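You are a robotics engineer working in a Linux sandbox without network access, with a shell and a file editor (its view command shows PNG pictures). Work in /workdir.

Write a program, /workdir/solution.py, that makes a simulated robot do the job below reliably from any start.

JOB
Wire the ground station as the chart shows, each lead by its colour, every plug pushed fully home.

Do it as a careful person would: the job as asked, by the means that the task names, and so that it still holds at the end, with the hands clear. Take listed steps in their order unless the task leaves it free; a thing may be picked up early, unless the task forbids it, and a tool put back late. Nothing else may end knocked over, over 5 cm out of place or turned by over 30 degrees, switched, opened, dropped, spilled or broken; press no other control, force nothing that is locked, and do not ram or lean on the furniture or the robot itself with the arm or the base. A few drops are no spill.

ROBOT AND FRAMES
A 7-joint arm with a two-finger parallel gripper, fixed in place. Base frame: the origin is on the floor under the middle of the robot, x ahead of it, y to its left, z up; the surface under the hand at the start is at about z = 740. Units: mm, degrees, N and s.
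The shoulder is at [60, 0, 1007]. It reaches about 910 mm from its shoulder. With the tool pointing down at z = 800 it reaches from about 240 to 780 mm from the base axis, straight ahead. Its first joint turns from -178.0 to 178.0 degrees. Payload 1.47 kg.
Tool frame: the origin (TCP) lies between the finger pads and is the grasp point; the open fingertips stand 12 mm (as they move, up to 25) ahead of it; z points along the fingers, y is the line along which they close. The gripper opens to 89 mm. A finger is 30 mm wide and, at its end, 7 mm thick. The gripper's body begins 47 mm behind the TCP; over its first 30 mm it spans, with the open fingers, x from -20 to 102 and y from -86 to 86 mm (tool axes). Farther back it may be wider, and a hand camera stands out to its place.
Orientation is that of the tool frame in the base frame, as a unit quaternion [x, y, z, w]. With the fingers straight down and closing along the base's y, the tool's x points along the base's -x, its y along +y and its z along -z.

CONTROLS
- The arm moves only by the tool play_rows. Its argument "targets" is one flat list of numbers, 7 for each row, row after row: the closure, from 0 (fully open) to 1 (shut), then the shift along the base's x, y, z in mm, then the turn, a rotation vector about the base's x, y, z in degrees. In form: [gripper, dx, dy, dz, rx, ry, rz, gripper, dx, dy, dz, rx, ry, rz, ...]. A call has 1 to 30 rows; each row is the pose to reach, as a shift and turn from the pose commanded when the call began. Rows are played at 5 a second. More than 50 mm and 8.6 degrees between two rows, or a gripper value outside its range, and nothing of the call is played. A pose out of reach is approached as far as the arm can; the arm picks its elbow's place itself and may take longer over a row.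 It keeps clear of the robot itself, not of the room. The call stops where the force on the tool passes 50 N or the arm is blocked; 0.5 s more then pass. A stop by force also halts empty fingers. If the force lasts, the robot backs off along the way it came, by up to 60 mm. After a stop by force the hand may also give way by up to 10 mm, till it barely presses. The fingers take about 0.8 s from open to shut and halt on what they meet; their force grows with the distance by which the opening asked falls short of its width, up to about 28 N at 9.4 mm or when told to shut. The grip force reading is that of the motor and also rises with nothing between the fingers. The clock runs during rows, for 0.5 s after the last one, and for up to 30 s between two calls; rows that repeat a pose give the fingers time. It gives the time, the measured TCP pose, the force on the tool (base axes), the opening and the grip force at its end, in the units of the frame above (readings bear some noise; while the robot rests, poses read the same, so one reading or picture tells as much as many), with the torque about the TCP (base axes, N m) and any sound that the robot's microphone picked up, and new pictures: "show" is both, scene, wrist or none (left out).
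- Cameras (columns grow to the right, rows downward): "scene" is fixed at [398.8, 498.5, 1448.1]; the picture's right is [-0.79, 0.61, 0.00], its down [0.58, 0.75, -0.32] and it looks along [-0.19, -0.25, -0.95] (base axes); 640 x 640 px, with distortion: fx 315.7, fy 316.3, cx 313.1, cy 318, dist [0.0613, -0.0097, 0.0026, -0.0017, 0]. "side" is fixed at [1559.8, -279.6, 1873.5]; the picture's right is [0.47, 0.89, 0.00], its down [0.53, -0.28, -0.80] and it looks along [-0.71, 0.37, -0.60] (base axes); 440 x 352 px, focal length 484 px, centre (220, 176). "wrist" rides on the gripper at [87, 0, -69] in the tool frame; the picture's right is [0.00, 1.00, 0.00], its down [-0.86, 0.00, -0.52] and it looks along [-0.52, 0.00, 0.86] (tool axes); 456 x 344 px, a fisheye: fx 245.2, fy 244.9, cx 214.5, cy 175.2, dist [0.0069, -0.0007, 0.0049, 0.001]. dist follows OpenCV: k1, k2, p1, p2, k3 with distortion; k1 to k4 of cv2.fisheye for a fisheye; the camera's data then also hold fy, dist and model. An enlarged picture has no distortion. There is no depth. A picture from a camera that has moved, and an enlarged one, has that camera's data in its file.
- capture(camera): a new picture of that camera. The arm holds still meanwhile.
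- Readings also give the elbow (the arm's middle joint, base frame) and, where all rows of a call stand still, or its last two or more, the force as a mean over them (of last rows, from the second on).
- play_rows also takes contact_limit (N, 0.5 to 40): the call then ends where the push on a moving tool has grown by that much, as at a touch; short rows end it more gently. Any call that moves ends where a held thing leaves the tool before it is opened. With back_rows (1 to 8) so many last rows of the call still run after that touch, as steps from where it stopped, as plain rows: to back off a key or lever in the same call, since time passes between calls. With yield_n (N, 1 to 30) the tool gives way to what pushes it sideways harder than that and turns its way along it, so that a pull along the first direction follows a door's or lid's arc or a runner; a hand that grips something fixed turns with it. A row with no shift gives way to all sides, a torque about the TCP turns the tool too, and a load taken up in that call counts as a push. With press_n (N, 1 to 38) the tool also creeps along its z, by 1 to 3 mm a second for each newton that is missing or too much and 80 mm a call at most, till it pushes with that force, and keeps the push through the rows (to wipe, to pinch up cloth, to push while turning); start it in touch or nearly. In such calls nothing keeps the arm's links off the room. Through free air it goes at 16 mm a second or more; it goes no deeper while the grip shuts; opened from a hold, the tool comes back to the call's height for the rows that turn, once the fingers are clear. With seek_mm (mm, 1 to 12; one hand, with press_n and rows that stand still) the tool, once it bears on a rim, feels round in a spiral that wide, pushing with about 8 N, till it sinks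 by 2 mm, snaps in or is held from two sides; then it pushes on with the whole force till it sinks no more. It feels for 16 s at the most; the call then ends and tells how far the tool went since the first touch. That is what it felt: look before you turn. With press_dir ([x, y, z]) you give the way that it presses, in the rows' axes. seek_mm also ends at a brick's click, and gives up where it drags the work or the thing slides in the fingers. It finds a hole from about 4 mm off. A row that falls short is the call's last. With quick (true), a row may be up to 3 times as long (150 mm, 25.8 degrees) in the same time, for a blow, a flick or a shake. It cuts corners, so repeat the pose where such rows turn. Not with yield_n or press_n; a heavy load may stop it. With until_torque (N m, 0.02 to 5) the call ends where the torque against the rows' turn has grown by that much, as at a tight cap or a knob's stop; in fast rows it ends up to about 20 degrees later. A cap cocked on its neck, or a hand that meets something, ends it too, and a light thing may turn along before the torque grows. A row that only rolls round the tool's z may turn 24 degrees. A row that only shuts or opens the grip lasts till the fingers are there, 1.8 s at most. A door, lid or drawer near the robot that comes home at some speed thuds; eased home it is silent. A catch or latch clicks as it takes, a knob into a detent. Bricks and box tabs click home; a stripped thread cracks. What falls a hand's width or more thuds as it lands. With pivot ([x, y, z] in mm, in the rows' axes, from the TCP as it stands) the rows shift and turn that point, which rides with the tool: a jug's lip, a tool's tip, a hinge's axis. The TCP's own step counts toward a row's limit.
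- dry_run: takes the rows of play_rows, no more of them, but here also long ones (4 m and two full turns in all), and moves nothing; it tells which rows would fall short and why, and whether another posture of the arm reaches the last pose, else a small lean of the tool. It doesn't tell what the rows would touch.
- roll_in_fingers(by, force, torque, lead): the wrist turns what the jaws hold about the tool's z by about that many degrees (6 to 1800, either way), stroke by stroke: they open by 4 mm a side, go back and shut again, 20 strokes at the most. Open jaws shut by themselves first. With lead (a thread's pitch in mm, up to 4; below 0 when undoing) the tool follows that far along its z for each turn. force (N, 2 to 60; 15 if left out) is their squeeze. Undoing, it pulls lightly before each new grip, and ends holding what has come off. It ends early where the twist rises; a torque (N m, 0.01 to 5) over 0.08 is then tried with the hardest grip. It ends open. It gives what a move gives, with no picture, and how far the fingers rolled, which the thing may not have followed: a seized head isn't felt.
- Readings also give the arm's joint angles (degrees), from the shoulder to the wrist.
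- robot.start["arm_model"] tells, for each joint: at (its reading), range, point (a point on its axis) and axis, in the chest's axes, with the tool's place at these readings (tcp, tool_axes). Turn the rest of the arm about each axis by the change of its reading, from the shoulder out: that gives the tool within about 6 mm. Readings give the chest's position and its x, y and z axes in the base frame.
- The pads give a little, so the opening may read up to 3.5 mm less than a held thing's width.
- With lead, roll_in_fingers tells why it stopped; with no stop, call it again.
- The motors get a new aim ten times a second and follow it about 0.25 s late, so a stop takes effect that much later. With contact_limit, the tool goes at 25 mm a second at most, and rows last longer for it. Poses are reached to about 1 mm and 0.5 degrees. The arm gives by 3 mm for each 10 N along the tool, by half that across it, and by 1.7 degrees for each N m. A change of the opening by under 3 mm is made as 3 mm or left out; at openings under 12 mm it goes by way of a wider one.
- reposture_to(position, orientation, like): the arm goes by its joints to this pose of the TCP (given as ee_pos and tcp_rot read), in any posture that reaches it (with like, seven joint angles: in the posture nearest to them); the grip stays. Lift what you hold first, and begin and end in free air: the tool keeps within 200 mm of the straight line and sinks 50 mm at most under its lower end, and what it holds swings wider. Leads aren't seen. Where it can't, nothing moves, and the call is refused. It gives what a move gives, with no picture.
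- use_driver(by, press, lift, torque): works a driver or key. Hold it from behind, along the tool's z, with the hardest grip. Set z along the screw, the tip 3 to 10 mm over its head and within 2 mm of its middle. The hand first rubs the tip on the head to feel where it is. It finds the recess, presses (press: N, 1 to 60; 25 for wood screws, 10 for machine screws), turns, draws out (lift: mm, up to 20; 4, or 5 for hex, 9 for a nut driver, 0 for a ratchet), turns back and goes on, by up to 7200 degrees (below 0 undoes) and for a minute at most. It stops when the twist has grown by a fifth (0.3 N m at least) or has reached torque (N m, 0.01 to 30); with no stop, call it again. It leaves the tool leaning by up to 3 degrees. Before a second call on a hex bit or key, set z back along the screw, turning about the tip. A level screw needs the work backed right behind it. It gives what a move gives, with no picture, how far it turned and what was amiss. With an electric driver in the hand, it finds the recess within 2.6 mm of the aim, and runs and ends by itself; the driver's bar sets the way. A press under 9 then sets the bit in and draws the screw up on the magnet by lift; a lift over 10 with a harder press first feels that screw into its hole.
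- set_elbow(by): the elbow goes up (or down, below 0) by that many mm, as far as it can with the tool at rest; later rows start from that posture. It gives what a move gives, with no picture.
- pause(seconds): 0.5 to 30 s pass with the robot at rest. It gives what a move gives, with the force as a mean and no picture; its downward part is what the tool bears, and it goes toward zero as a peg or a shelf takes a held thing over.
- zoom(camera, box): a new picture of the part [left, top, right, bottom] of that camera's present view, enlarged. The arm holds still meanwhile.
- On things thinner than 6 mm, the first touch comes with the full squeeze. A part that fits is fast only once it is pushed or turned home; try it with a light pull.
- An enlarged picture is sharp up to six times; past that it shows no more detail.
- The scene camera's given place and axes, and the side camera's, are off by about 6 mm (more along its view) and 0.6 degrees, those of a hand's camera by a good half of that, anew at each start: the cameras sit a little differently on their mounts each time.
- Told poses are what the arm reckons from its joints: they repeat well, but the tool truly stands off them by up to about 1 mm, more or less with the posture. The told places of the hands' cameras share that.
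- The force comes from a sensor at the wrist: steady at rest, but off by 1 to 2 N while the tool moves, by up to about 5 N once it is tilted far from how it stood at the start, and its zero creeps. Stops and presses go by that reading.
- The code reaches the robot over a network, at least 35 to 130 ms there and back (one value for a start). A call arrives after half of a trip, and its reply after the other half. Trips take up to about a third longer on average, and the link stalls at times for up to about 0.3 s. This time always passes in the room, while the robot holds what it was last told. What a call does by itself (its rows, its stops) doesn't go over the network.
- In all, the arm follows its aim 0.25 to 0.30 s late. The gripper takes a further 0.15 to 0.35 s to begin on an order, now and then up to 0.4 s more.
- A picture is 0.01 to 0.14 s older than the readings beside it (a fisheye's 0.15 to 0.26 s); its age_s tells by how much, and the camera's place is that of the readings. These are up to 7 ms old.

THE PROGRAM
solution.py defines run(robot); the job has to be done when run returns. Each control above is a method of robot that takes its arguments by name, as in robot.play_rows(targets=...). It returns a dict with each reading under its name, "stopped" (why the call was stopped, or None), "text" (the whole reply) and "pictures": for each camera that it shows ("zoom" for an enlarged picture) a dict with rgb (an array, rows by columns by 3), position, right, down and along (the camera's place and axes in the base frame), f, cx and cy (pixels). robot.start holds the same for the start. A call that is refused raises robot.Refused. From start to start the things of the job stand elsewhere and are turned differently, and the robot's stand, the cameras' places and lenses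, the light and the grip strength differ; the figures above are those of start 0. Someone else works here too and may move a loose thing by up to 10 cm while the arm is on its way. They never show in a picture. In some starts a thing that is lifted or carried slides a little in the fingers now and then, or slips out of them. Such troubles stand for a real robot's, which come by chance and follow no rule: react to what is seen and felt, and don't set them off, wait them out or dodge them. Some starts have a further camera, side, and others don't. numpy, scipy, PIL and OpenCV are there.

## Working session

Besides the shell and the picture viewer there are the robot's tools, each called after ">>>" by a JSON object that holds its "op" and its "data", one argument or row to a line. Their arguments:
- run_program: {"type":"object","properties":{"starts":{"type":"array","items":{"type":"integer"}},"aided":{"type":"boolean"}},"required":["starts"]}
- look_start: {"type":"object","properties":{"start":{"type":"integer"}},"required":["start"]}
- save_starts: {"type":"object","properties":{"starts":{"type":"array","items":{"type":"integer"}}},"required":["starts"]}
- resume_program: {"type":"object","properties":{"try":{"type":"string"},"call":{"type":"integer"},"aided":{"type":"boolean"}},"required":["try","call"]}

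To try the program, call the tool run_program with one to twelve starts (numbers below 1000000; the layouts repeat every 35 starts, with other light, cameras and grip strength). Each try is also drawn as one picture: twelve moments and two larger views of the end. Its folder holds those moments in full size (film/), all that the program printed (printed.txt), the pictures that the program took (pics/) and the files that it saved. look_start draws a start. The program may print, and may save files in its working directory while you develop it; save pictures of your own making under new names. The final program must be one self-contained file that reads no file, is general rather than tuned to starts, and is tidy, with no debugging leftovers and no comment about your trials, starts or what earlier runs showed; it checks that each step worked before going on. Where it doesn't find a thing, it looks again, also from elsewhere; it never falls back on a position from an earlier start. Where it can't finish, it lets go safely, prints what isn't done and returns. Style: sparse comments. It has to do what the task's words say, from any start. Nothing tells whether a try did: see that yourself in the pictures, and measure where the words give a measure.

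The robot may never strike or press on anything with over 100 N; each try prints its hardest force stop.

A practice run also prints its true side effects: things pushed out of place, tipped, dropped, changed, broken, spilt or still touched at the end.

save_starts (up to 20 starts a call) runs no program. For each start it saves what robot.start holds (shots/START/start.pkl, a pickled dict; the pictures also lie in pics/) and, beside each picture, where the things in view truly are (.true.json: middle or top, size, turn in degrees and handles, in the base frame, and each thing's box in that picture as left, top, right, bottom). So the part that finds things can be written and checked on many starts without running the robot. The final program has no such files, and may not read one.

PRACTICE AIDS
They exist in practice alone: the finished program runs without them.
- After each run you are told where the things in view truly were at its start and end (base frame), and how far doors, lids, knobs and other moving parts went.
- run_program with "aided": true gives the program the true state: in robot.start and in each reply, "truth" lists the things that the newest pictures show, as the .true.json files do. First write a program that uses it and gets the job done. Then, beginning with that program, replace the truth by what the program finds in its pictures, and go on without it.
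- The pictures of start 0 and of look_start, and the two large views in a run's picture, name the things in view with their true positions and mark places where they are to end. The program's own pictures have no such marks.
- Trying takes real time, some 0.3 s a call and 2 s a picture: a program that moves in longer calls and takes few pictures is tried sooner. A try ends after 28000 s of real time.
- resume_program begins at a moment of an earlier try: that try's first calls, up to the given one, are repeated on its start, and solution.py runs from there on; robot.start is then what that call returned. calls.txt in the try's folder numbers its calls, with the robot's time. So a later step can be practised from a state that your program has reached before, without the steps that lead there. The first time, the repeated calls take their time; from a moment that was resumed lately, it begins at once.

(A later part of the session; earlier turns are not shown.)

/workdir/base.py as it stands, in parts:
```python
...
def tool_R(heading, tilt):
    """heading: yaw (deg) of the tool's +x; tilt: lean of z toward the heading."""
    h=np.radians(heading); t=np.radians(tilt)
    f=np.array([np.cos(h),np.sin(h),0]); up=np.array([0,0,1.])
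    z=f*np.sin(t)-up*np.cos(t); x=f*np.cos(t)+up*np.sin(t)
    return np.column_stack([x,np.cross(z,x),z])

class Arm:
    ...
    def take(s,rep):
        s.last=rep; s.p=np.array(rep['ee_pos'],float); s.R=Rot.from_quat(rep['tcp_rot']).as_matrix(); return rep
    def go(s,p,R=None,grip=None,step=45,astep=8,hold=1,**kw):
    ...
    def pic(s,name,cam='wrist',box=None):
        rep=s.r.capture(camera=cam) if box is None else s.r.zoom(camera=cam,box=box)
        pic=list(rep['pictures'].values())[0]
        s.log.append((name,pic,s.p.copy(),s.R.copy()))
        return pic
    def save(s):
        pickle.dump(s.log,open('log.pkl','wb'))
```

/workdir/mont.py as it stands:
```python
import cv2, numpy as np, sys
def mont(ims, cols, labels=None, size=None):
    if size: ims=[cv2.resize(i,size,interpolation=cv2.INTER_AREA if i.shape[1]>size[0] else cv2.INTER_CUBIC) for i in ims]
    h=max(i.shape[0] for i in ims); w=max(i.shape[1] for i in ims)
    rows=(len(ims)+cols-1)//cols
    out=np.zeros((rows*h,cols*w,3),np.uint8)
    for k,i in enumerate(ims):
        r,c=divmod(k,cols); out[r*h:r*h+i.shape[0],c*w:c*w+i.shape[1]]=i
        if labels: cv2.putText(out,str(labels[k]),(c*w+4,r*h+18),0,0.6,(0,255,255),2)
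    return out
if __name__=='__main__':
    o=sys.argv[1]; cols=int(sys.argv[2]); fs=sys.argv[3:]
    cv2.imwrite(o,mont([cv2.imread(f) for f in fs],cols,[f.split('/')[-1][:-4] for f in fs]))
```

View /workdir/tmp/a.png

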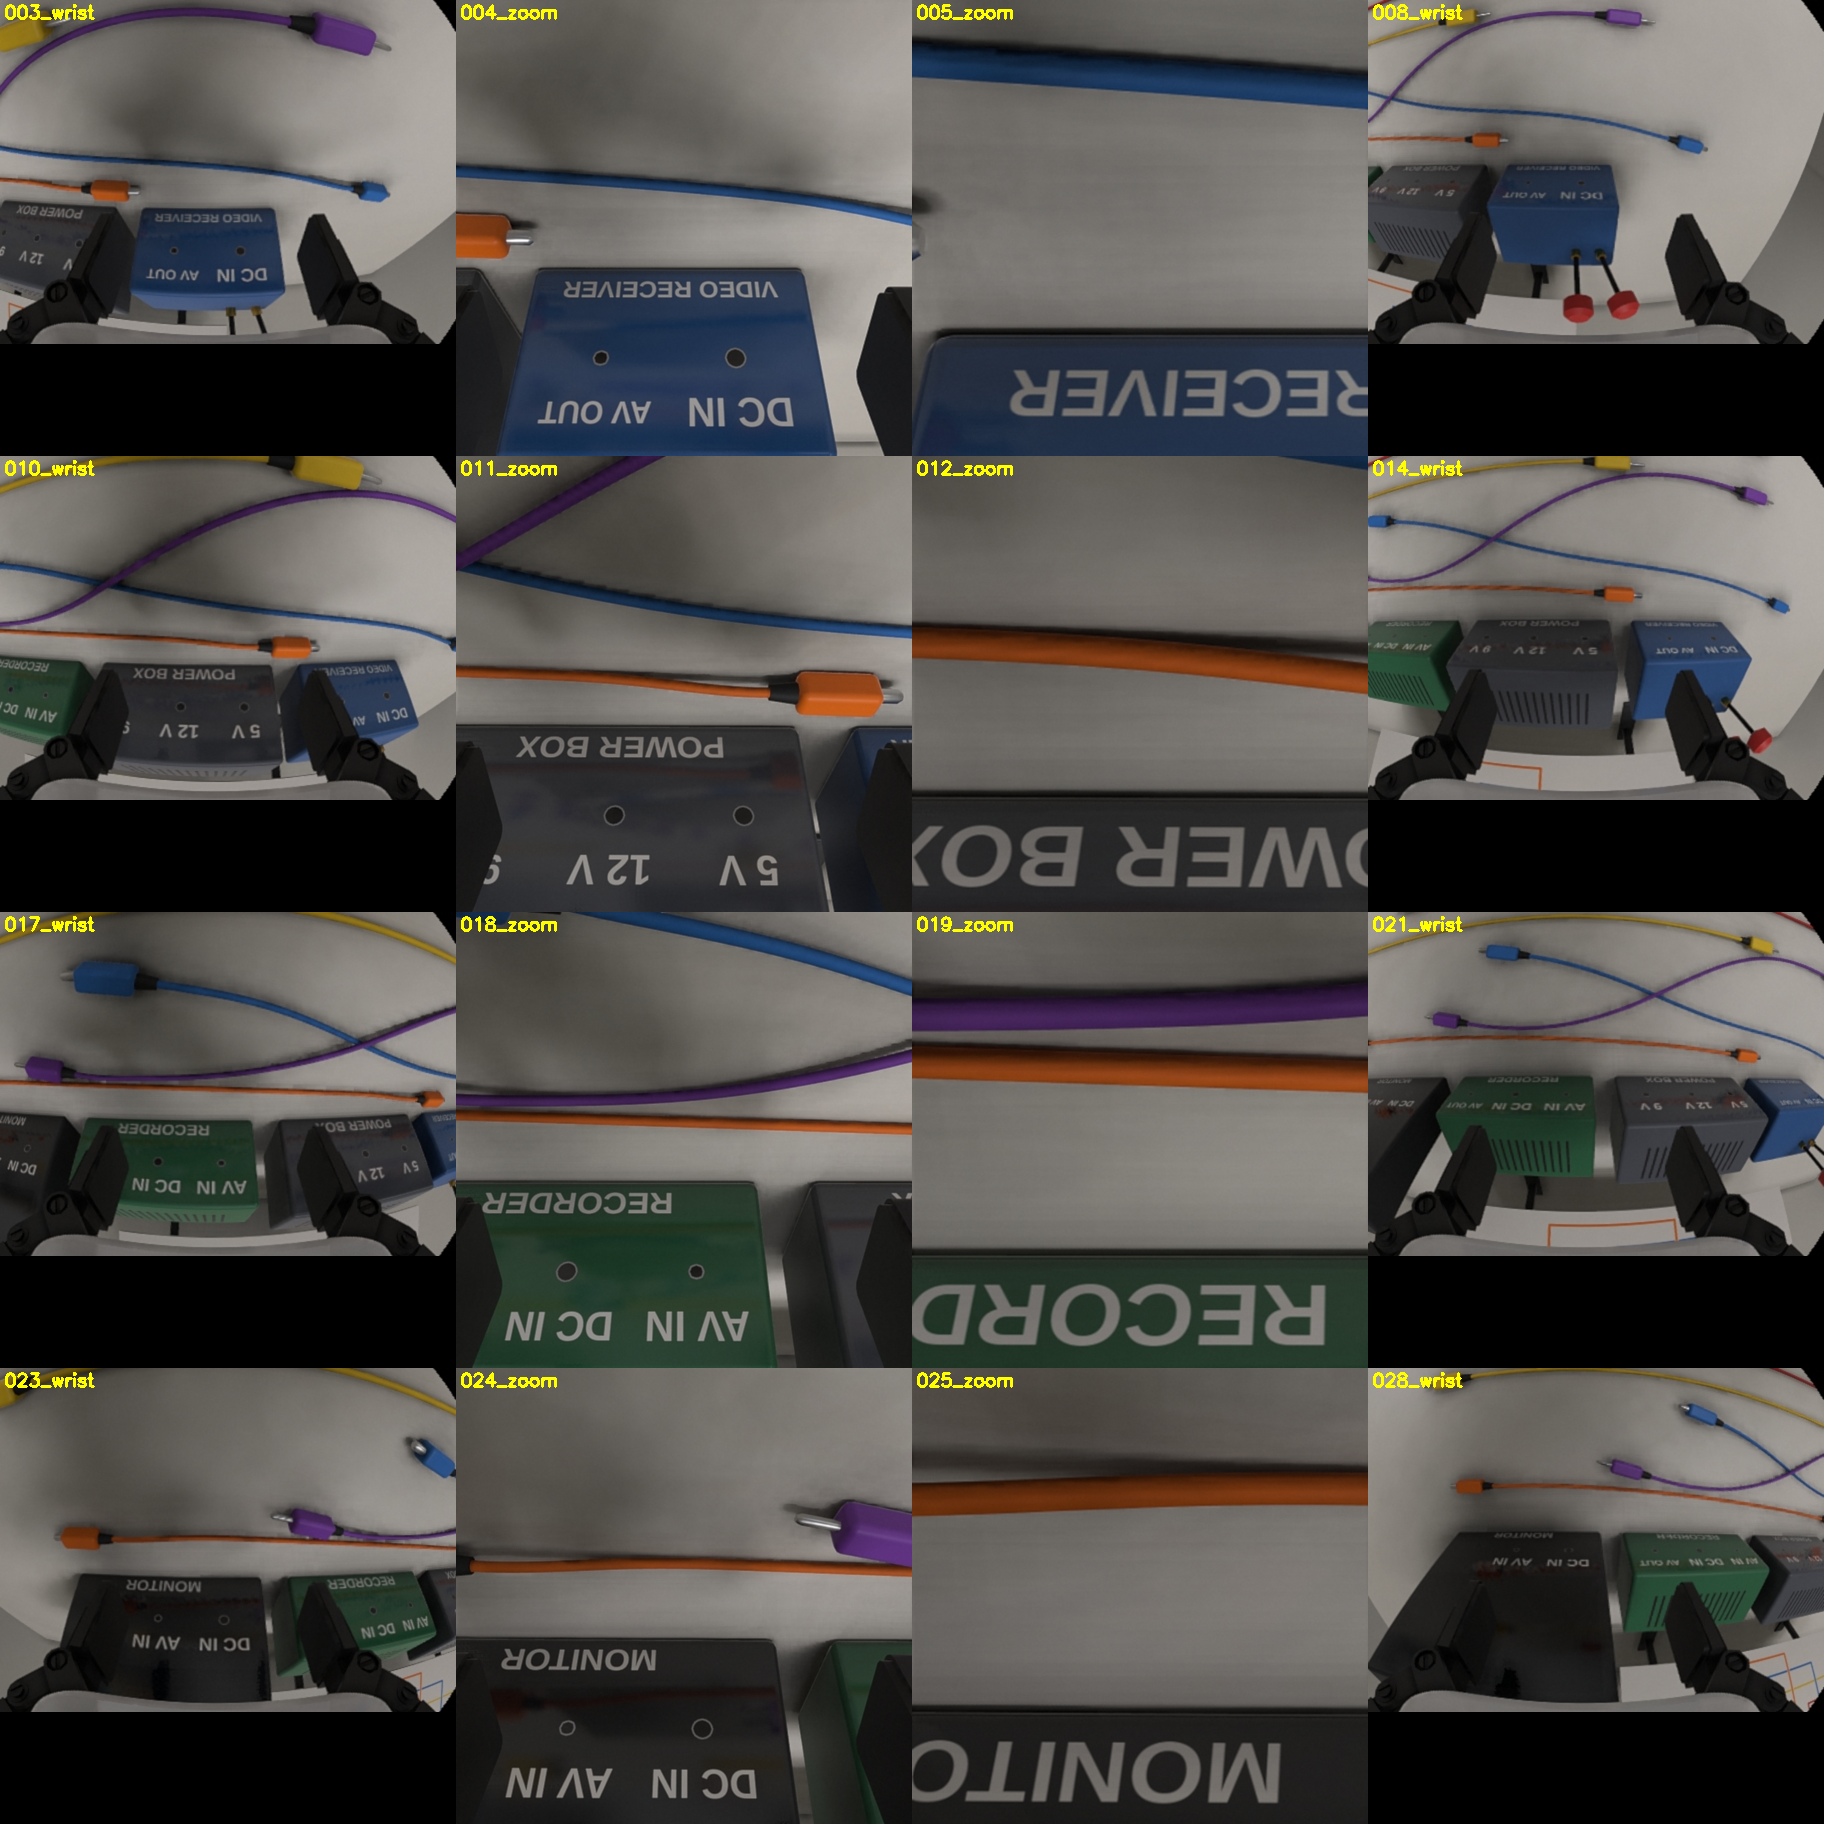

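View /workdir/tmp/b.png

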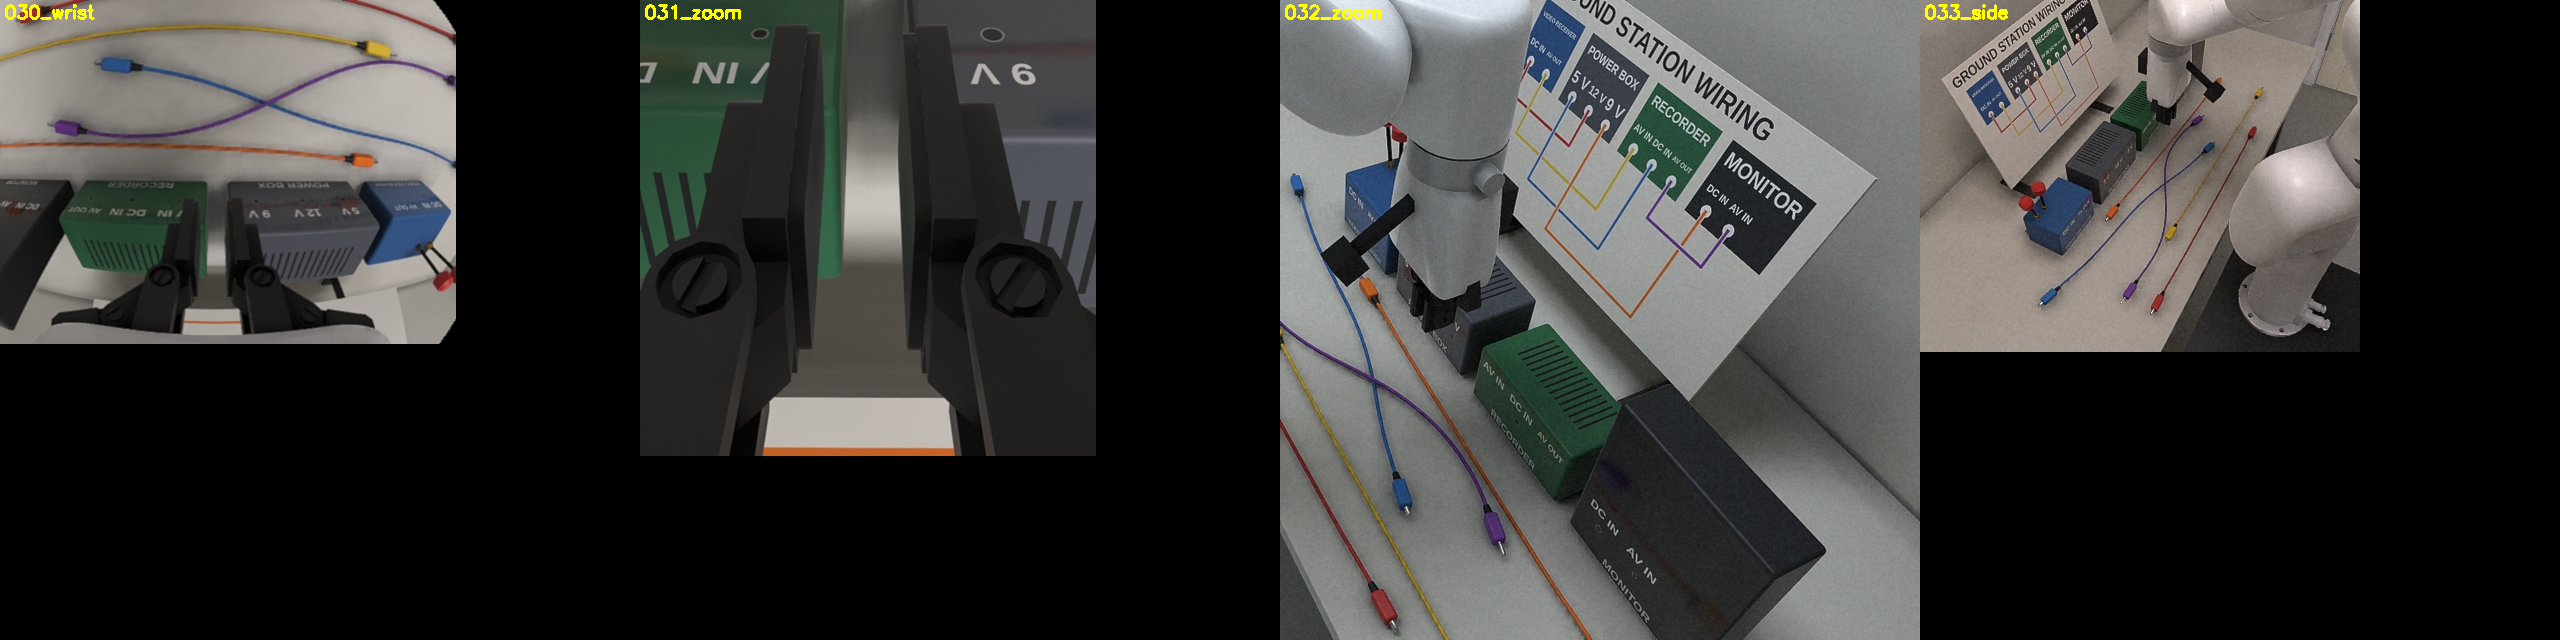

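```bash
cd /workdir; cat > cam.py <<'E'
import numpy as np, cv2, pickle
class Cam:
    def __init__(s,pic):
        s.rgb=pic['rgb']; s.c=np.array(pic['position'],float)
        A=np.array([pic['right'],pic['down'],pic['along']],float); u,_,v=np.linalg.svd(A); s.A=u@v
        s.f=np.array([pic['f'],pic.get('fy',pic['f'])]); s.o=np.array([pic['cx'],pic['cy']])
        s.model=pic.get('model'); s.k=np.array(pic.get('dist',[0]*5),float)
    def proj(s,P):
        Q=(np.asarray(P,float)-s.c)@s.A.T
        if s.model=='fisheye':
            r=np.maximum(np.hypot(Q[...,0],Q[...,1]),1e-9); t=np.arctan2(r,Q[...,2]); t2=t*t
            xy=Q[...,:2]*(t*(1+t2*(s.k[0]+t2*(s.k[1]+t2*(s.k[2]+t2*s.k[3]))))/r)[...,None]
        else:
            xy=Q[...,:2]/np.maximum(Q[...,2:],1e-3)
            if s.model:
                x,y=xy[...,0],xy[...,1]; r2=x*x+y*y; k=s.k; g=1+r2*(k[0]+r2*(k[1]+r2*k[4]))
                xy=np.stack([x*g+2*k[2]*x*y+k[3]*(r2+2*x*x),y*g+k[2]*(r2+2*y*y)+2*k[3]*x*y],-1)
        return xy*s.f+s.o
    def ray(s,uv):
        xy=(np.asarray(uv,float)-s.o)/s.f
        if s.model=='fisheye':
            r=np.maximum(np.linalg.norm(xy,axis=-1),1e-9); t=r.copy()
            for _ in range(8):
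                t2=t*t; t=r/(1+t2*(s.k[0]+t2*(s.k[1]+t2*(s.k[2]+t2*s.k[3]))))
            d=np.concatenate([xy*(np.sin(t)/r)[...,None],np.cos(t)[...,None]],-1)
        else:
            if s.model: xy=cv2.undistortPoints(xy.reshape(-1,1,2),np.eye(3),s.k).reshape(xy.shape)
            d=np.concatenate([xy,np.ones_like(xy[...,:1])],-1)
        d=d@s.A
        return d/np.linalg.norm(d,axis=-1,keepdims=True)
    def hit(s,uv,p0,n):
        d=s.ray(uv); n=np.array(n,float)
        return s.c+d*(((np.array(p0)-s.c)@n)/(d@n))[...,None]
    def rect(s,o,u,v,w,h):
        g=np.array(o,float)+np.arange(w)[None,:,None]*np.array(u,float)+np.arange(h)[:,None,None]*np.array(v,float)
        m=s.proj(g).astype(np.float32)
        return cv2.remap(s.rgb,m[...,0],m[...,1],cv2.INTER_LINEAR)
def tri(cams,uvs):
    M=np.zeros((3,3)); b=np.zeros(3)
    for c,uv in zip(cams,uvs):
        d=c.ray(uv); Q=np.eye(3)-np.outer(d,d); M+=Q; b+=Q@c.c
    return np.linalg.solve(M,b)
E
python3 -c "
from cam import *
from mont import *
np.set_printoptions(precision=1,suppress=True)
L=pickle.load(open('runs/004_start4/log.pkl','rb')); C=[Cam(l[1]) for l in L]
ims=[]
for i,uv in ((1,(220,269)),(5,(150,270)),(9,(150,270)),(13,(150,272))):
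  c=C[i]; b=c.hit(uv,[0,0,740],[0,0,1]); print(b)
  y0=c.c[1]
  im=C[i-1].rect([b[0],y0+130,900],[0,-1/3,0],[0,0,-1/3],780,500)
  ims.append(im[...,::-1].copy()); 
  im=C[i+2].rect([b[0],y0+130,900],[0,-1/3,0],[0,0,-1/3],780,500)
  ims.append(im[...,::-1].copy()); 
for im in ims:
  for x in range(0,780,30): im[-8:,x]=255
  for y in range(0,500,30): im[y,:8]=255
cv2.imwrite('tmp/a.png',mont(ims,2))
for i,pts,x in ((1,[(280,357),(145,357)],0),(5,[(288,359),(159,359)],0),(9,[(240,359),(111,359)],0),(13,[(246,361),(111,360)],0)):
  c=C[i]; b=c.hit((200,270),[0,0,740],[0,0,1]); print(c.hit(pts,b,[1,0,0]))
"
```

```text
[439.4  46.8 740. ]
[ 438.  -117.9  740. ]
[ 438.1 -272.1  740. ]
[ 438.4 -452.6  740. ]
[[440.3  69.7 777.7]
 [440.3  19.1 777.7]]
[[ 438.   -62.9  778.3]
 [ 438.  -110.7  778.3]]
[[ 438.2 -235.   778.3]
 [ 438.2 -282.8  778.2]]
[[ 436.7 -413.1  778.9]
 [ 436.7 -462.8  778.6]]
```

View /workdir/tmp/a.png

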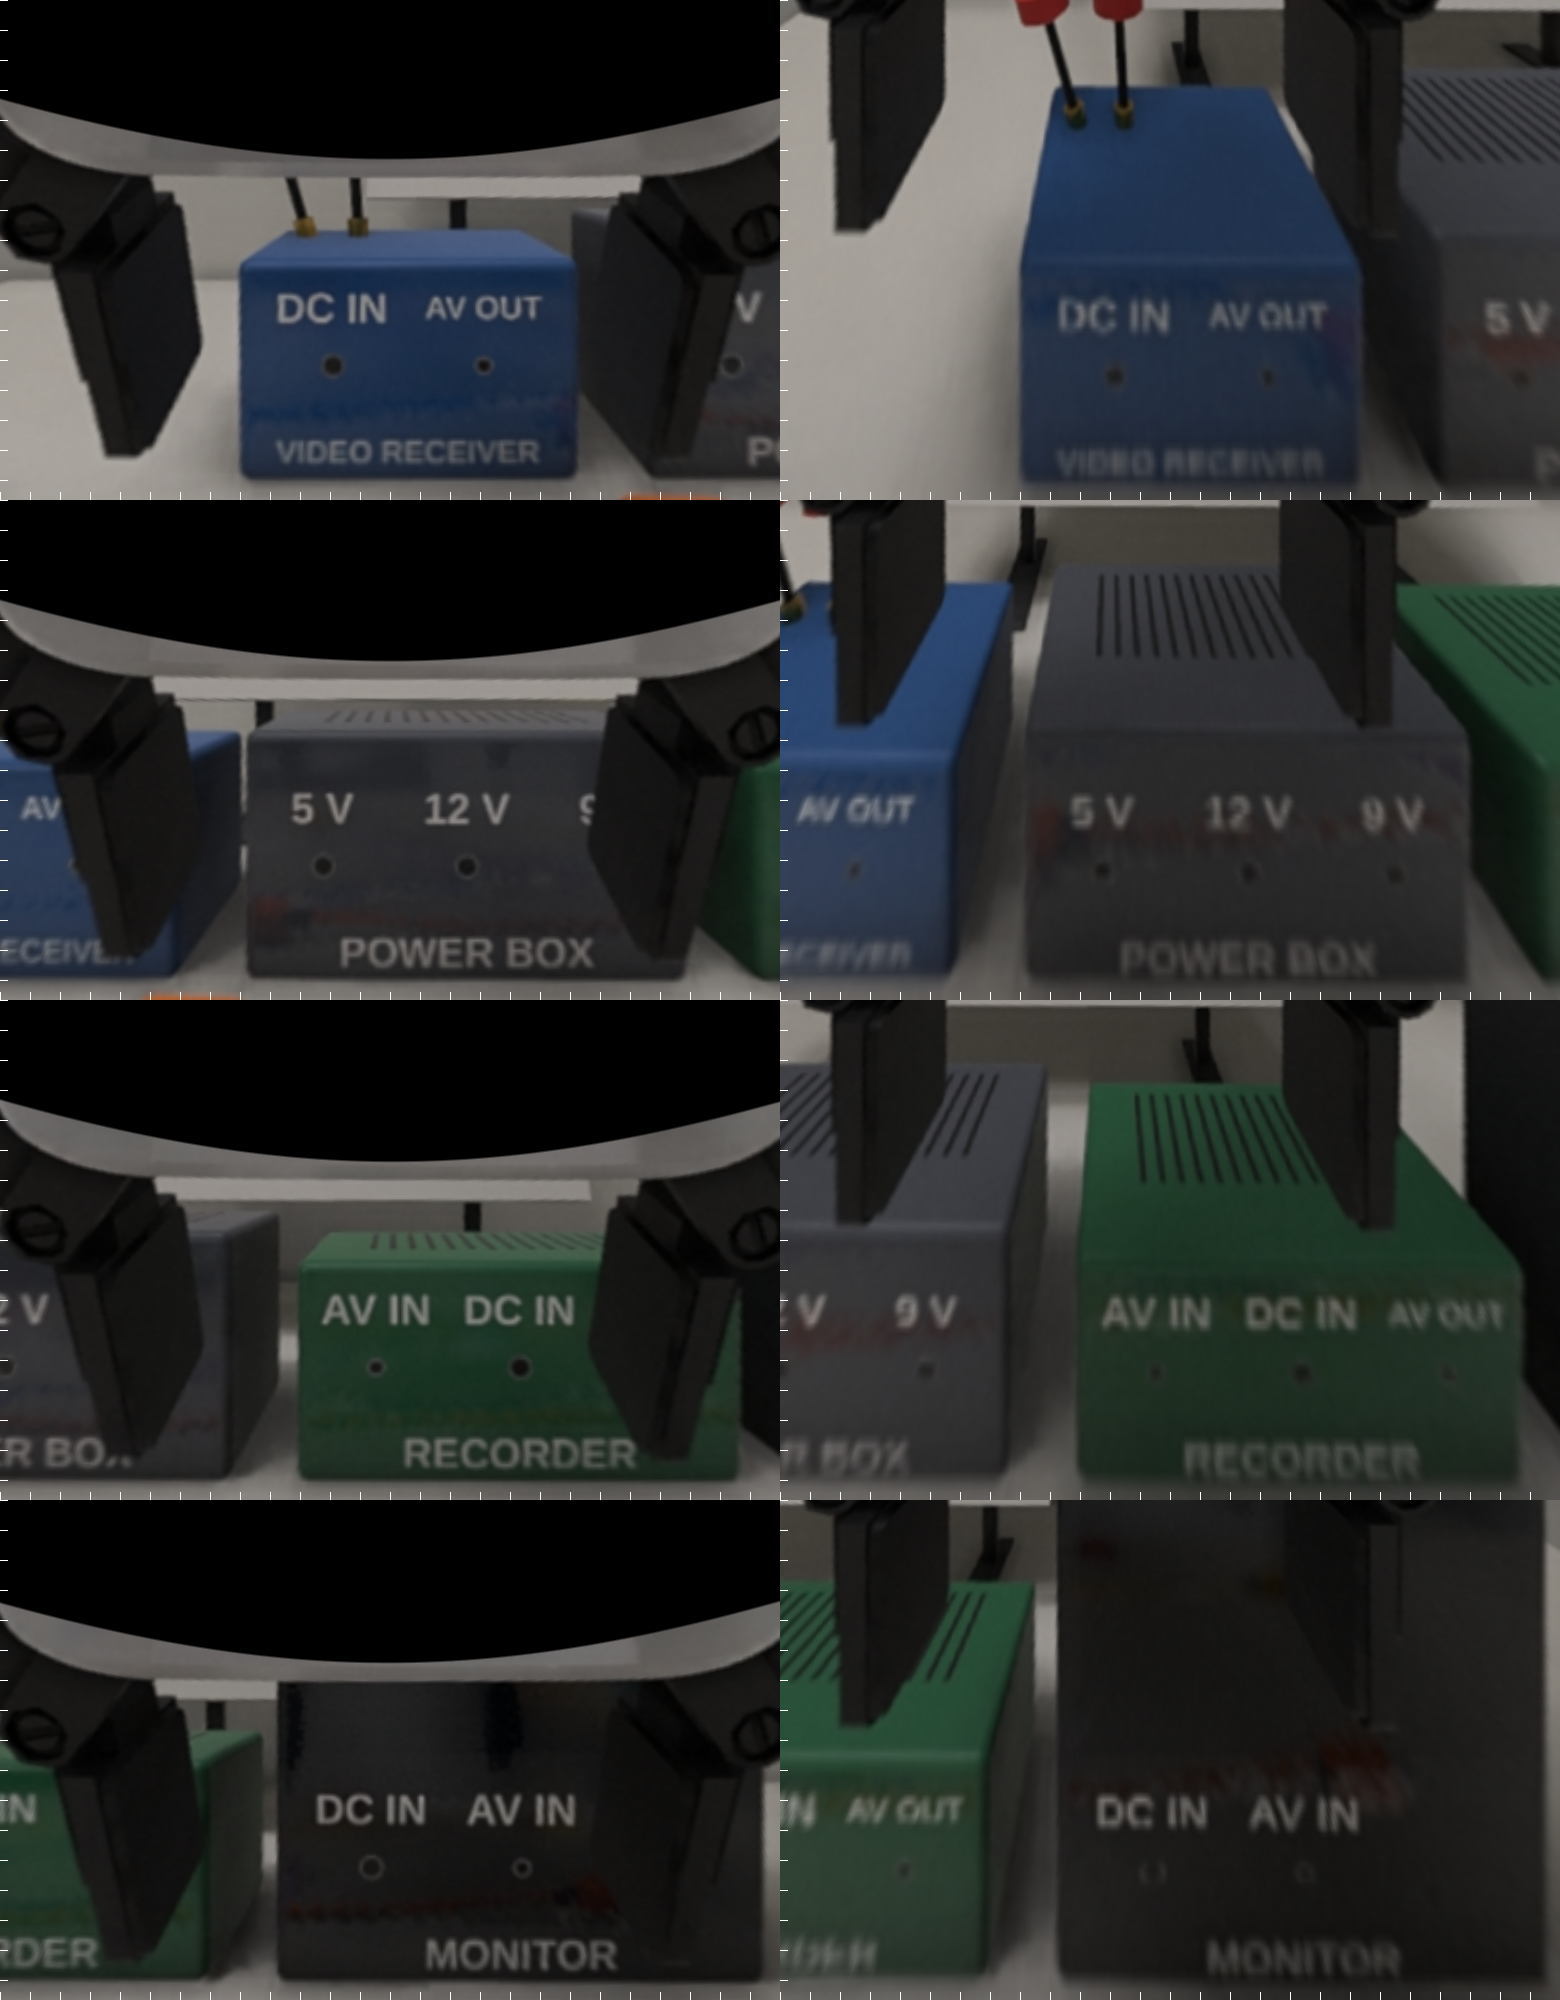

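```bash
cd /workdir; cat base.py cam.py > solution.py; cat >> solution.py <<'E'
def gr(w): return 1-w/88.8
def tell(a):
    rep=a.r.capture(camera='scene')
    print([(t['name'],t['centre'],t['yaw'],t['tilt']) for t in rep['truth'] if t['name']=='red plug'] if isinstance(rep['truth'],list) else rep['truth'])
def zs(a,cam='scene',half=54):
    c=Cam(a.r.start['pictures'][cam]); u,v=c.proj(a.p+[0,0,20])
    a.pic('ext',cam,box=[int(u-half),int(v-half),int(u+half),int(v+half)])
def run(robot):
    a=Arm(robot)
    R=tool_R(-90,-8)
    body=np.array([239,102,746.5])
    def tcp(body,R,up=0): return body-R@np.array([-7,0,19.5+up])
    a.go([300,100,900],R,grip=gr(24))
    a.go(tcp(body,R)+[0,0,50],R,hold=2)
    a.pic('pre')
    a.go(tcp(body,R)+[0,0,6],R,hold=2)
    rep=a.go(tcp(body,R)+[0,0,-8],R,contact_limit=3); print(rep['text'])
    a.go(a.p+[0,0,1.5],R,hold=2)
    off=a.R.T@(body-a.p); print('off',off)
    a.pic('pre',box=[165,170,265,270])
    rep=a.go(a.p,R,grip=1,hold=3); print(rep['text'])
    a.pic('held',box=[165,170,265,270]); zs(a); tell(a)
    a.go(a.p+[0,0,60],R,hold=2)
    a.pic('held',box=[165,170,265,270]); zs(a); tell(a)
    R=tool_R(180,-8); s=np.array([439,69.7,778.])
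    a.go(s-[45,0,-20]-R@off,R,step=25,astep=6)
    a.go(s-[35,0,0]-R@off,R,hold=2)
    a.pic('held',box=[165,170,265,270]); zs(a); tell(a); a.pic('w')
    rep=a.go(s-[15,0,0]-R@off,R,contact_limit=3); print(rep['text'])
    a.pic('held',box=[165,170,265,270]); 
    rep=a.take(robot.play_rows(targets=[1,0,0,0,0,0,0]*5,press_n=30,seek_mm=4,press_dir=[1,0,0])); print(rep['text'])
    a.pic('held',box=[165,170,265,270]); zs(a); tell(a)
    a.go(a.p,R,grip=gr(24),hold=3)
    a.go(a.p+[-10,0,50],R,hold=1)
    a.pic('w'); zs(a); tell(a); a.pic('s','scene',box=[220,200,440,420])
    a.save()
E
```

```text
(no output)
```

>>> {"op": "run_program", "data": {
  "starts": [4],
  "aided": true
}}

```text
start 4: the program ran to its end; ended at 28 s after 33 calls; force stops 0; side effects: none; picture: runs/005_start4/film.png
truly, at the start (base frame, mm): red lead middle [240.0, -141.0, 743.0]; red plug middle [239.0, 102.0, 746.0], turned 0.0 degrees; red plug middle [241.0, -383.0, 746.0], turned -180.0 degrees; yellow lead middle [280.0, -283.0, 743.0]; yellow plug middle [283.0, -38.0, 746.0], turned -1.0 degrees; yellow plug middle [276.0, -528.0, 746.0], turned 179.0 degrees; blue lead middle [368.0, -54.0, 743.0]; blue plug middle [413.0, 184.0, 746.0], turned -13.0 degrees; blue plug middle [311.0, -290.0, 746.0], turned 167.0 degrees; orange lead middle [397.0, -271.0, 743.0]; orange plug middle [409.0, -29.0, 746.0], turned -3.0 degrees; orange plug middle [385.0, -514.0, 746.0], turned 177.0 degrees; purple lead middle [338.0, -127.0, 744.0]; purple plug middle [293.0, 108.0, 746.0], turned -4.0 degrees; purple plug middle [370.0, -361.0, 746.0], turned 166.0 degrees
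truly, at the end (base frame, mm): red lead middle [286.0, -90.0, 755.0]; red plug middle [424.0, 70.0, 780.0], turned -90.0 degrees; red plug middle [243.0, -322.0, 746.0], turned 177.0 degrees; yellow lead middle [280.0, -283.0, 743.0]; yellow plug middle [283.0, -38.0, 746.0], turned -1.0 degrees; yellow plug middle [276.0, -528.0, 746.0], turned 179.0 degrees; blue lead middle [368.0, -54.0, 743.0]; blue plug middle [413.0, 184.0, 746.0], turned -13.0 degrees; blue plug middle [311.0, -290.0, 746.0], turned 167.0 degrees; orange lead middle [397.0, -271.0, 743.0]; orange plug middle [409.0, -29.0, 746.0], turned -3.0 degrees; orange plug middle [385.0, -514.0, 746.0], turned 177.0 degrees; purple lead middle [338.0, -127.0, 744.0]; purple plug middle [293.0, 108.0, 746.0], turned -4.0 degrees; purple plug middle [370.0, -361.0, 746.0], turned 166.0 degrees
 [57.4, -69.6, -55.6, 178.3, -49.9, 64.2, 143.5] [0.0, 0.0, -0.1] 13.1
[('red plug', [239.0, 102.0, 807.0], 0.0, 90), ('red plug', [241.0, -374.0, 746.0], -180.0, 90)]
go [385.   69.9 819.7] -> [384.2  69.4 819.3] rot err 0.35 None [-26.5, -19.4, 45.0, 162.1, 25.8, 26.1, 174.9] [-0.2, -0.3, -0.3] 13.1
go [395.   69.9 799.7] -> [395.3  69.6 799.9] rot err 0.55 None [-38.6, -13.3, 56.6, 160.4, 23.9, 21.3, 176.4] [-0.1, -0.4, -0.2] 13.1
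[('red plug', [404.0, 70.0, 778.0], -90.0, 90), ('red plug', [243.0, -332.0, 746.0], 177.0, 90)]
go [415.   69.9 799.7] -> [407.8  70.2 800.9] rot err 0.53 stopped in row 1: the force on the tool changed by as much as was asked; the commanded pose now lies on the row's line, as far along as the tool got [-45.5, -12.2, 62.7, 158.5, 24.1, 20.8, 175.8] [1.1, -1.9, 2.3] 12.9
clock: 19.6
ee_pos: [407.8, 70.2, 800.9]
tcp_rot: [0.004, 0.997, 0.0, 0.072]
wrist_force: [1.1, -1.9, 2.3]
wrist_torque: [-0.03, -0.06, -0.05]
opening: 12.9
grasp_force: 27.9
joint angles: [-45.5, -12.2, 62.7, 158.5, 24.1, 20.8, 175.8]
elbow: [66.0, 60.1, 1299.0]
joints allow a turn about the tool's z of: [30.0, -360.0]
chest position: [-0.0, -0.1, 1007.1]
chest axes: [[1.0, 0.0, 0.0], [0.0, 1.0, 0.0001], [0.0, -0.0001, 1.0]]
stopped in row 1: the force on the tool changed by as much as was asked; the commanded pose now lies on the row's line, as far along as the tool got
clock: 25.4
ee_pos: [417.2, 69.5, 802.7]
tcp_rot: [0.0, 0.999, 0.005, 0.031]
wrist_force: [-1.8, -1.0, 0.8]
mean force: [-8.37, -1.14, 3.23]
wrist_torque: [-0.03, 0.02, 0.0]
opening: 12.9
grasp_force: 28.1
joint angles: [-59.4, -10.6, 73.6, 152.9, 21.5, 28.1, 175.4]
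elbow: [83.0, 60.0, 1298.1]
joints allow a turn about the tool's z of: [30.0, -360.0]
the tool went since the first touch: [7.6, -0.4, 1.9]
chest position: [-0.0, -0.1, 1007.1]
chest axes: [[1.0, 0.0, 0.0001], [0.0, 1.0, 0.0001], [-0.0001, -0.0001, 1.0]]
heard: snap
stopped in row 5: it sank and bears again, or is held from two sides; the commanded pose is now the measured one
[('red plug', [424.0, 70.0, 781.0], -90.0, 88), ('red plug', [243.0, -322.0, 746.0], 177.0, 90)]
go [417.2  69.5 802.7] -> [417.7  69.6 802.4] rot err 0.15 None [-56.6, -13.7, 73.5, 155.8, 28.7, 22.9, 171.3] [0.2, -0.2, -0.1] 23.9
go [407.7  69.6 852.4] -> [407.6  69.8 853. ] rot err 0.26 None [-42.1, -28.0, 58.0, 155.1, 36.6, 37.8, 165.4] [0.2, -0.2, -0.2] 23.9
[('red plug', [424.0, 70.0, 780.0], -90.0, 89), ('red plug', [243.0, -322.0, 746.0], 177.0, 90)]
```

```bash
cd /workdir; head -c 2500 runs/005_start4/printed.txt | grep -v -e chest -e elbow; cat > showlog.py <<'E'
import sys,pickle,cv2
from mont import mont
L=pickle.load(open(sys.argv[1]+'/log.pkl','rb')); sel=range(len(L)) if len(sys.argv)<4 else eval(sys.argv[3])
sz=int(sys.argv[4]) if len(sys.argv)>4 else 380
def rs(i):
    k=sz/max(i.shape[:2]); return cv2.resize(i,None,fx=k,fy=k,interpolation=cv2.INTER_AREA)
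cv2.imwrite('tmp/a.png',mont([rs(L[i][1]['rgb'][...,::-1].copy()) for i in sel],int(sys.argv[2]),[f'{i} {L[i][0]}' for i in sel]))
E
python3 showlog.py runs/005_start4 5
```

```text
go [300 100 900] -> [299.7  99.6 899.8] rot err 0.37 None [-5.2, -44.7, 21.8, 163.3, 26.5, 60.7, 87.6] [0.0, -0.1, 0.0] 23.7
go [239.   92.4 814.8] -> [239.2  92.4 814.5] rot err 0.21 None [49.3, -59.8, -49.5, 181.0, -43.6, 52.9, 136.7] [-0.1, 0.0, 0.0] 23.7
go [239.   92.4 770.8] -> [239.1  92.6 771. ] rot err 0.54 None [60.7, -52.4, -72.9, 180.3, -67.9, 45.3, 147.2] [-0.2, -0.1, 0.1] 23.7
go [239.   92.4 756.8] -> [239.7  93.  767. ] rot err 0.28 stopped in row 1: the force on the tool changed by as much as was asked; the commanded pose now lies on the row's line, as far along as the tool got [61.8, -50.1, -74.1, 180.1, -69.0, 43.0, 148.4] [0.0, 0.3, 0.4] 23.7
clock: 8.5
ee_pos: [239.7, 93.0, 767.0]
tcp_rot: [-0.705, 0.705, 0.047, 0.05]
wrist_force: [0.0, 0.3, 0.4]
wrist_torque: [-0.02, -0.01, 0.0]
opening: 23.7
grasp_force: 0.1
joint angles: [61.8, -50.1, -74.1, 180.1, -69.0, 43.0, 148.4]
joints allow a turn about the tool's z of: [20.0, -330.0]
stopped in row 1: the force on the tool changed by as much as was asked; the commanded pose now lies on the row's line, as far along as the tool got
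go [239.7  93.  768.5] -> [238.9  92.9 768.2] rot err 0.32 None [61.4, -50.8, -73.9, 180.1, -68.1, 43.8, 147.6] [0.1, 0.2, 0.0] 23.7
off [-5.91671134 -0.1839165  22.77429915]
go [238.9  92.9 768.2] -> [238.8  92.9 768.2] rot err 0.34 None [61.1, -50.7, -73.5, 180.3, -68.6, 43.5, 148.0] [-0.1, 0.1, 0.3] 13.1
clock: 11.1
ee_pos: [238.8, 92.9, 768.2]
tcp_rot: [-0.705, 0.706, 0.047, 0.051]
wrist_force: [-0.1, 0.1, 0.3]
mean force: [-0.05, -0.05, 0.43]
wrist_torque: [-0.01, -0.01, 0.02]
opening: 13.1
grasp_force: 28.0
joint angles: [61.1, -50.7, -73.5, 180.3, -68.6, 43.5, 148.0]
joints allow a turn about the tool's z of: [20.0, -330.0]
[('red plug', [239.0, 102.0, 747.0], 0.0, 90), ('red plug', [241.0, -383.0, 746.0], -180.0, 90)]
go [238.8  92.9 828.2] -> [239.7  93.2 828.7] rot err 0.49 None [57.4, -69.6, -55.6, 178.3, -49.9, 64.2, 143.5] [0.0, 0.0, -0.1] 13.1
[('red plug', [239.0, 102.0, 807.0], 0.0, 90), ('red plug', [241.0, -374.0, 746.0], -180.0, 90)]
go [385.   69.9 819.7] -> [384.2  69.4 819.3] rot err 0.35 None [-26.5, -19.4, 45.0, 162.1, 25.8, 26.1, 174.9] [-0.2, -0.3, -0.3] 13.1
go [395.   69.9 799.7] ->
```

View /workdir/tmp/a.png

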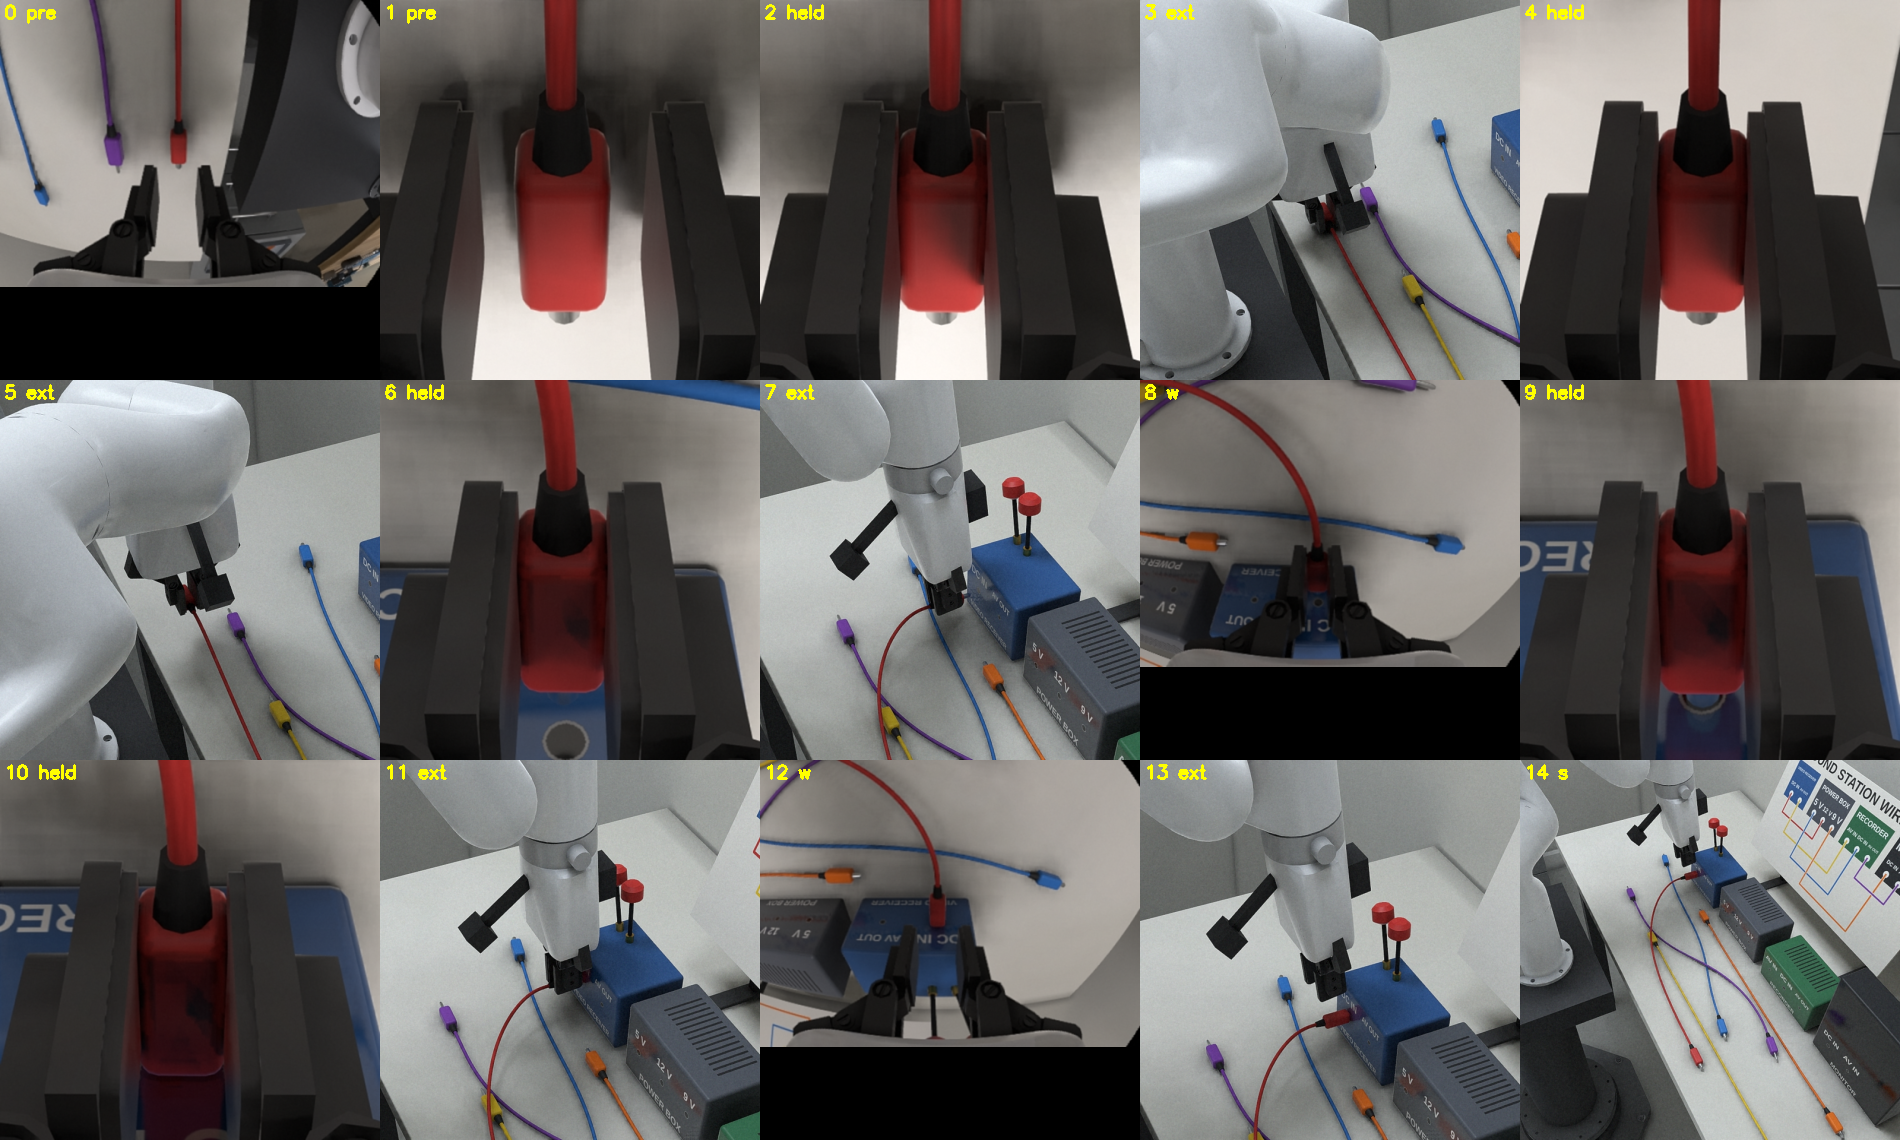

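```bash
cd /workdir; cat > coarse.py <<'E'
from cam import *
from mont import mont
def balanced(rgb):
    im=cv2.GaussianBlur(rgb,(0,0),0.8).astype(np.float32)
    px=im.reshape(-1,3); v=px.max(1); sat=1-px.min(1)/(v+1)
    ok=(v>np.percentile(v,45))&(v<250)&(sat<0.4)
    w=np.median(px[ok]/px[ok].mean(1,keepdims=True),0)
    return im/w
def find(cams):
    step=5; o=np.array([-900,-900,810.]); n=360
    g=o+np.stack([*np.meshgrid(np.arange(n)*step,np.arange(n)*step),np.zeros((n,n))],-1)
    G=np.zeros((n,n),np.float32); B=G.copy(); W=G.copy()
    for c in cams:
        im=balanced(c.rgb); r,gr,b=im.transpose(2,0,1); s=im.max(2)+10
        gm=np.clip(((gr-np.maximum(r,b))/s-0.08)/0.1,0,1); bm=np.clip(((b-np.maximum(r*1.3,gr))/s-0.12)/0.1,0,1)
        m=c.proj(g).astype(np.float32); m[((g-c.c)@c.A[2])<10]=-9
        G+=cv2.remap(gm,m[...,0],m[...,1],1); B+=cv2.remap(bm,m[...,0],m[...,1],1); W+=cv2.remap(np.ones_like(gm),m[...,0],m[...,1],1)
    best=(0,)
    for yaw in range(0,360,3):
        nn=np.array([np.cos(np.radians(yaw)),np.sin(np.radians(yaw))]); u=np.array([nn[1],-nn[0]])
        k=np.stack(np.meshgrid(np.arange(-50,51)*step,np.arange(-50,51)*step),-1)
        def box(u0,u1,d):
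            m=((k@u>u0)&(k@u<u1)&(k@nn>0)&(k@nn<d)).astype(np.float32); return m/m.sum()
        sc=np.sqrt(np.maximum(cv2.filter2D(B,-1,box(-211,-99,70),borderType=0)*cv2.filter2D(G,-1,box(99,245,70),borderType=0),0))
        sc[(g[...,:2]@nn)<200]=0
        i=np.unravel_index(sc.argmax(),sc.shape)
        if sc[i]>best[0]: best=(sc[i],g[i][:2],yaw)
    return best
if __name__=='__main__':
    ims=[];res={}
    for s in range(35):
        d=pickle.load(open(f'shots/{s}/start.pkl','rb')); cams=[Cam(p) for p in d['pictures'].values()]
        sc,p,yaw=find(cams); res[s]=(p,yaw); print(s,round(float(sc),2),p,yaw,round(float(find(cams[:2])[0]),2),end=' | ')
        nn=np.array([np.cos(np.radians(yaw)),np.sin(np.radians(yaw)),0]); u=np.array([nn[1],-nn[0],0])
        ims.append(cams[0].rect(np.r_[p,810]-u*330+nn*130,u*2,-nn*2,420,130)[...,::-1].copy())
    pickle.dump(res,open('tmp/coarse.pkl','wb'))
    cv2.imwrite('tmp/a.png',mont(ims,4,range(35)))
E
time python3 coarse.py
```

```text
0 2.67 [320. 495.] 90 1.79 | 1 2.88 [ 450. -265.] 0 1.92 | 2 2.57 [220. 545.] 90 1.61 | 3 2.26 [110. 545.] 90 1.3 | 4 2.89 [ 440. -110.] 0 1.93 | 5 2.44 [260. 495.] 90 1.53 | 6 2.28 [200. 540.] 90 1.29 | 7 2.71 [210. 545.] 90 1.8 | 8 2.77 [205. 495.] 90 1.83 | 9 2.24 [260. 495.] 90 1.24 | 10 1.98 [215. 540.] 90 1.21 | 11 1.94 [110. 590.] 90 1.23 | 12 2.78 [ 440. -270.] 0 1.83 | 13 2.29 [215. 540.] 90 1.28 | 14 2.77 [260. 495.] 90 1.87 | 15 2.25 [160. 495.] 90 1.32 | 16 2.63 [210. 495.] 90 1.69 | 17 2.71 [210. 545.] 90 1.75 | 18 2.67 [160. 595.] 90 1.74 | 19 2.84 [ 435. -160.] 0 1.89 | 20 2.25 [260. 490.] 90 1.29 | 21 2.22 [160. 495.] 90 1.29 | 22 2.64 [215. 545.] 90 1.66 | 23 2.6 [210. 540.] 90 1.63 | 24 2.66 [ 440. -260.] 0 1.74 | 25 2.58 [ 435. -265.] 0 1.64 | 26 2.31 [ 440. -260.] 0 1.33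 | 27 2.65 [165. 595.] 90 1.67 | 28 2.22 [165. 545.] 90 1.28 | 29 2.49 [310. 495.] 90 1.53 | 30 2.57 [210. 540.] 90 1.61 | 31 2.91 [ 445. -310.] 0 1.92 | 32 2.22 [165. 545.] 90 1.3 | 33 2.3 [160. 495.] 90 1.38 | 34 2.49 [215. 590.] 90 1.53 | 
real	1m8.527s
user	1m8.372s
sys	0m0.529s
```

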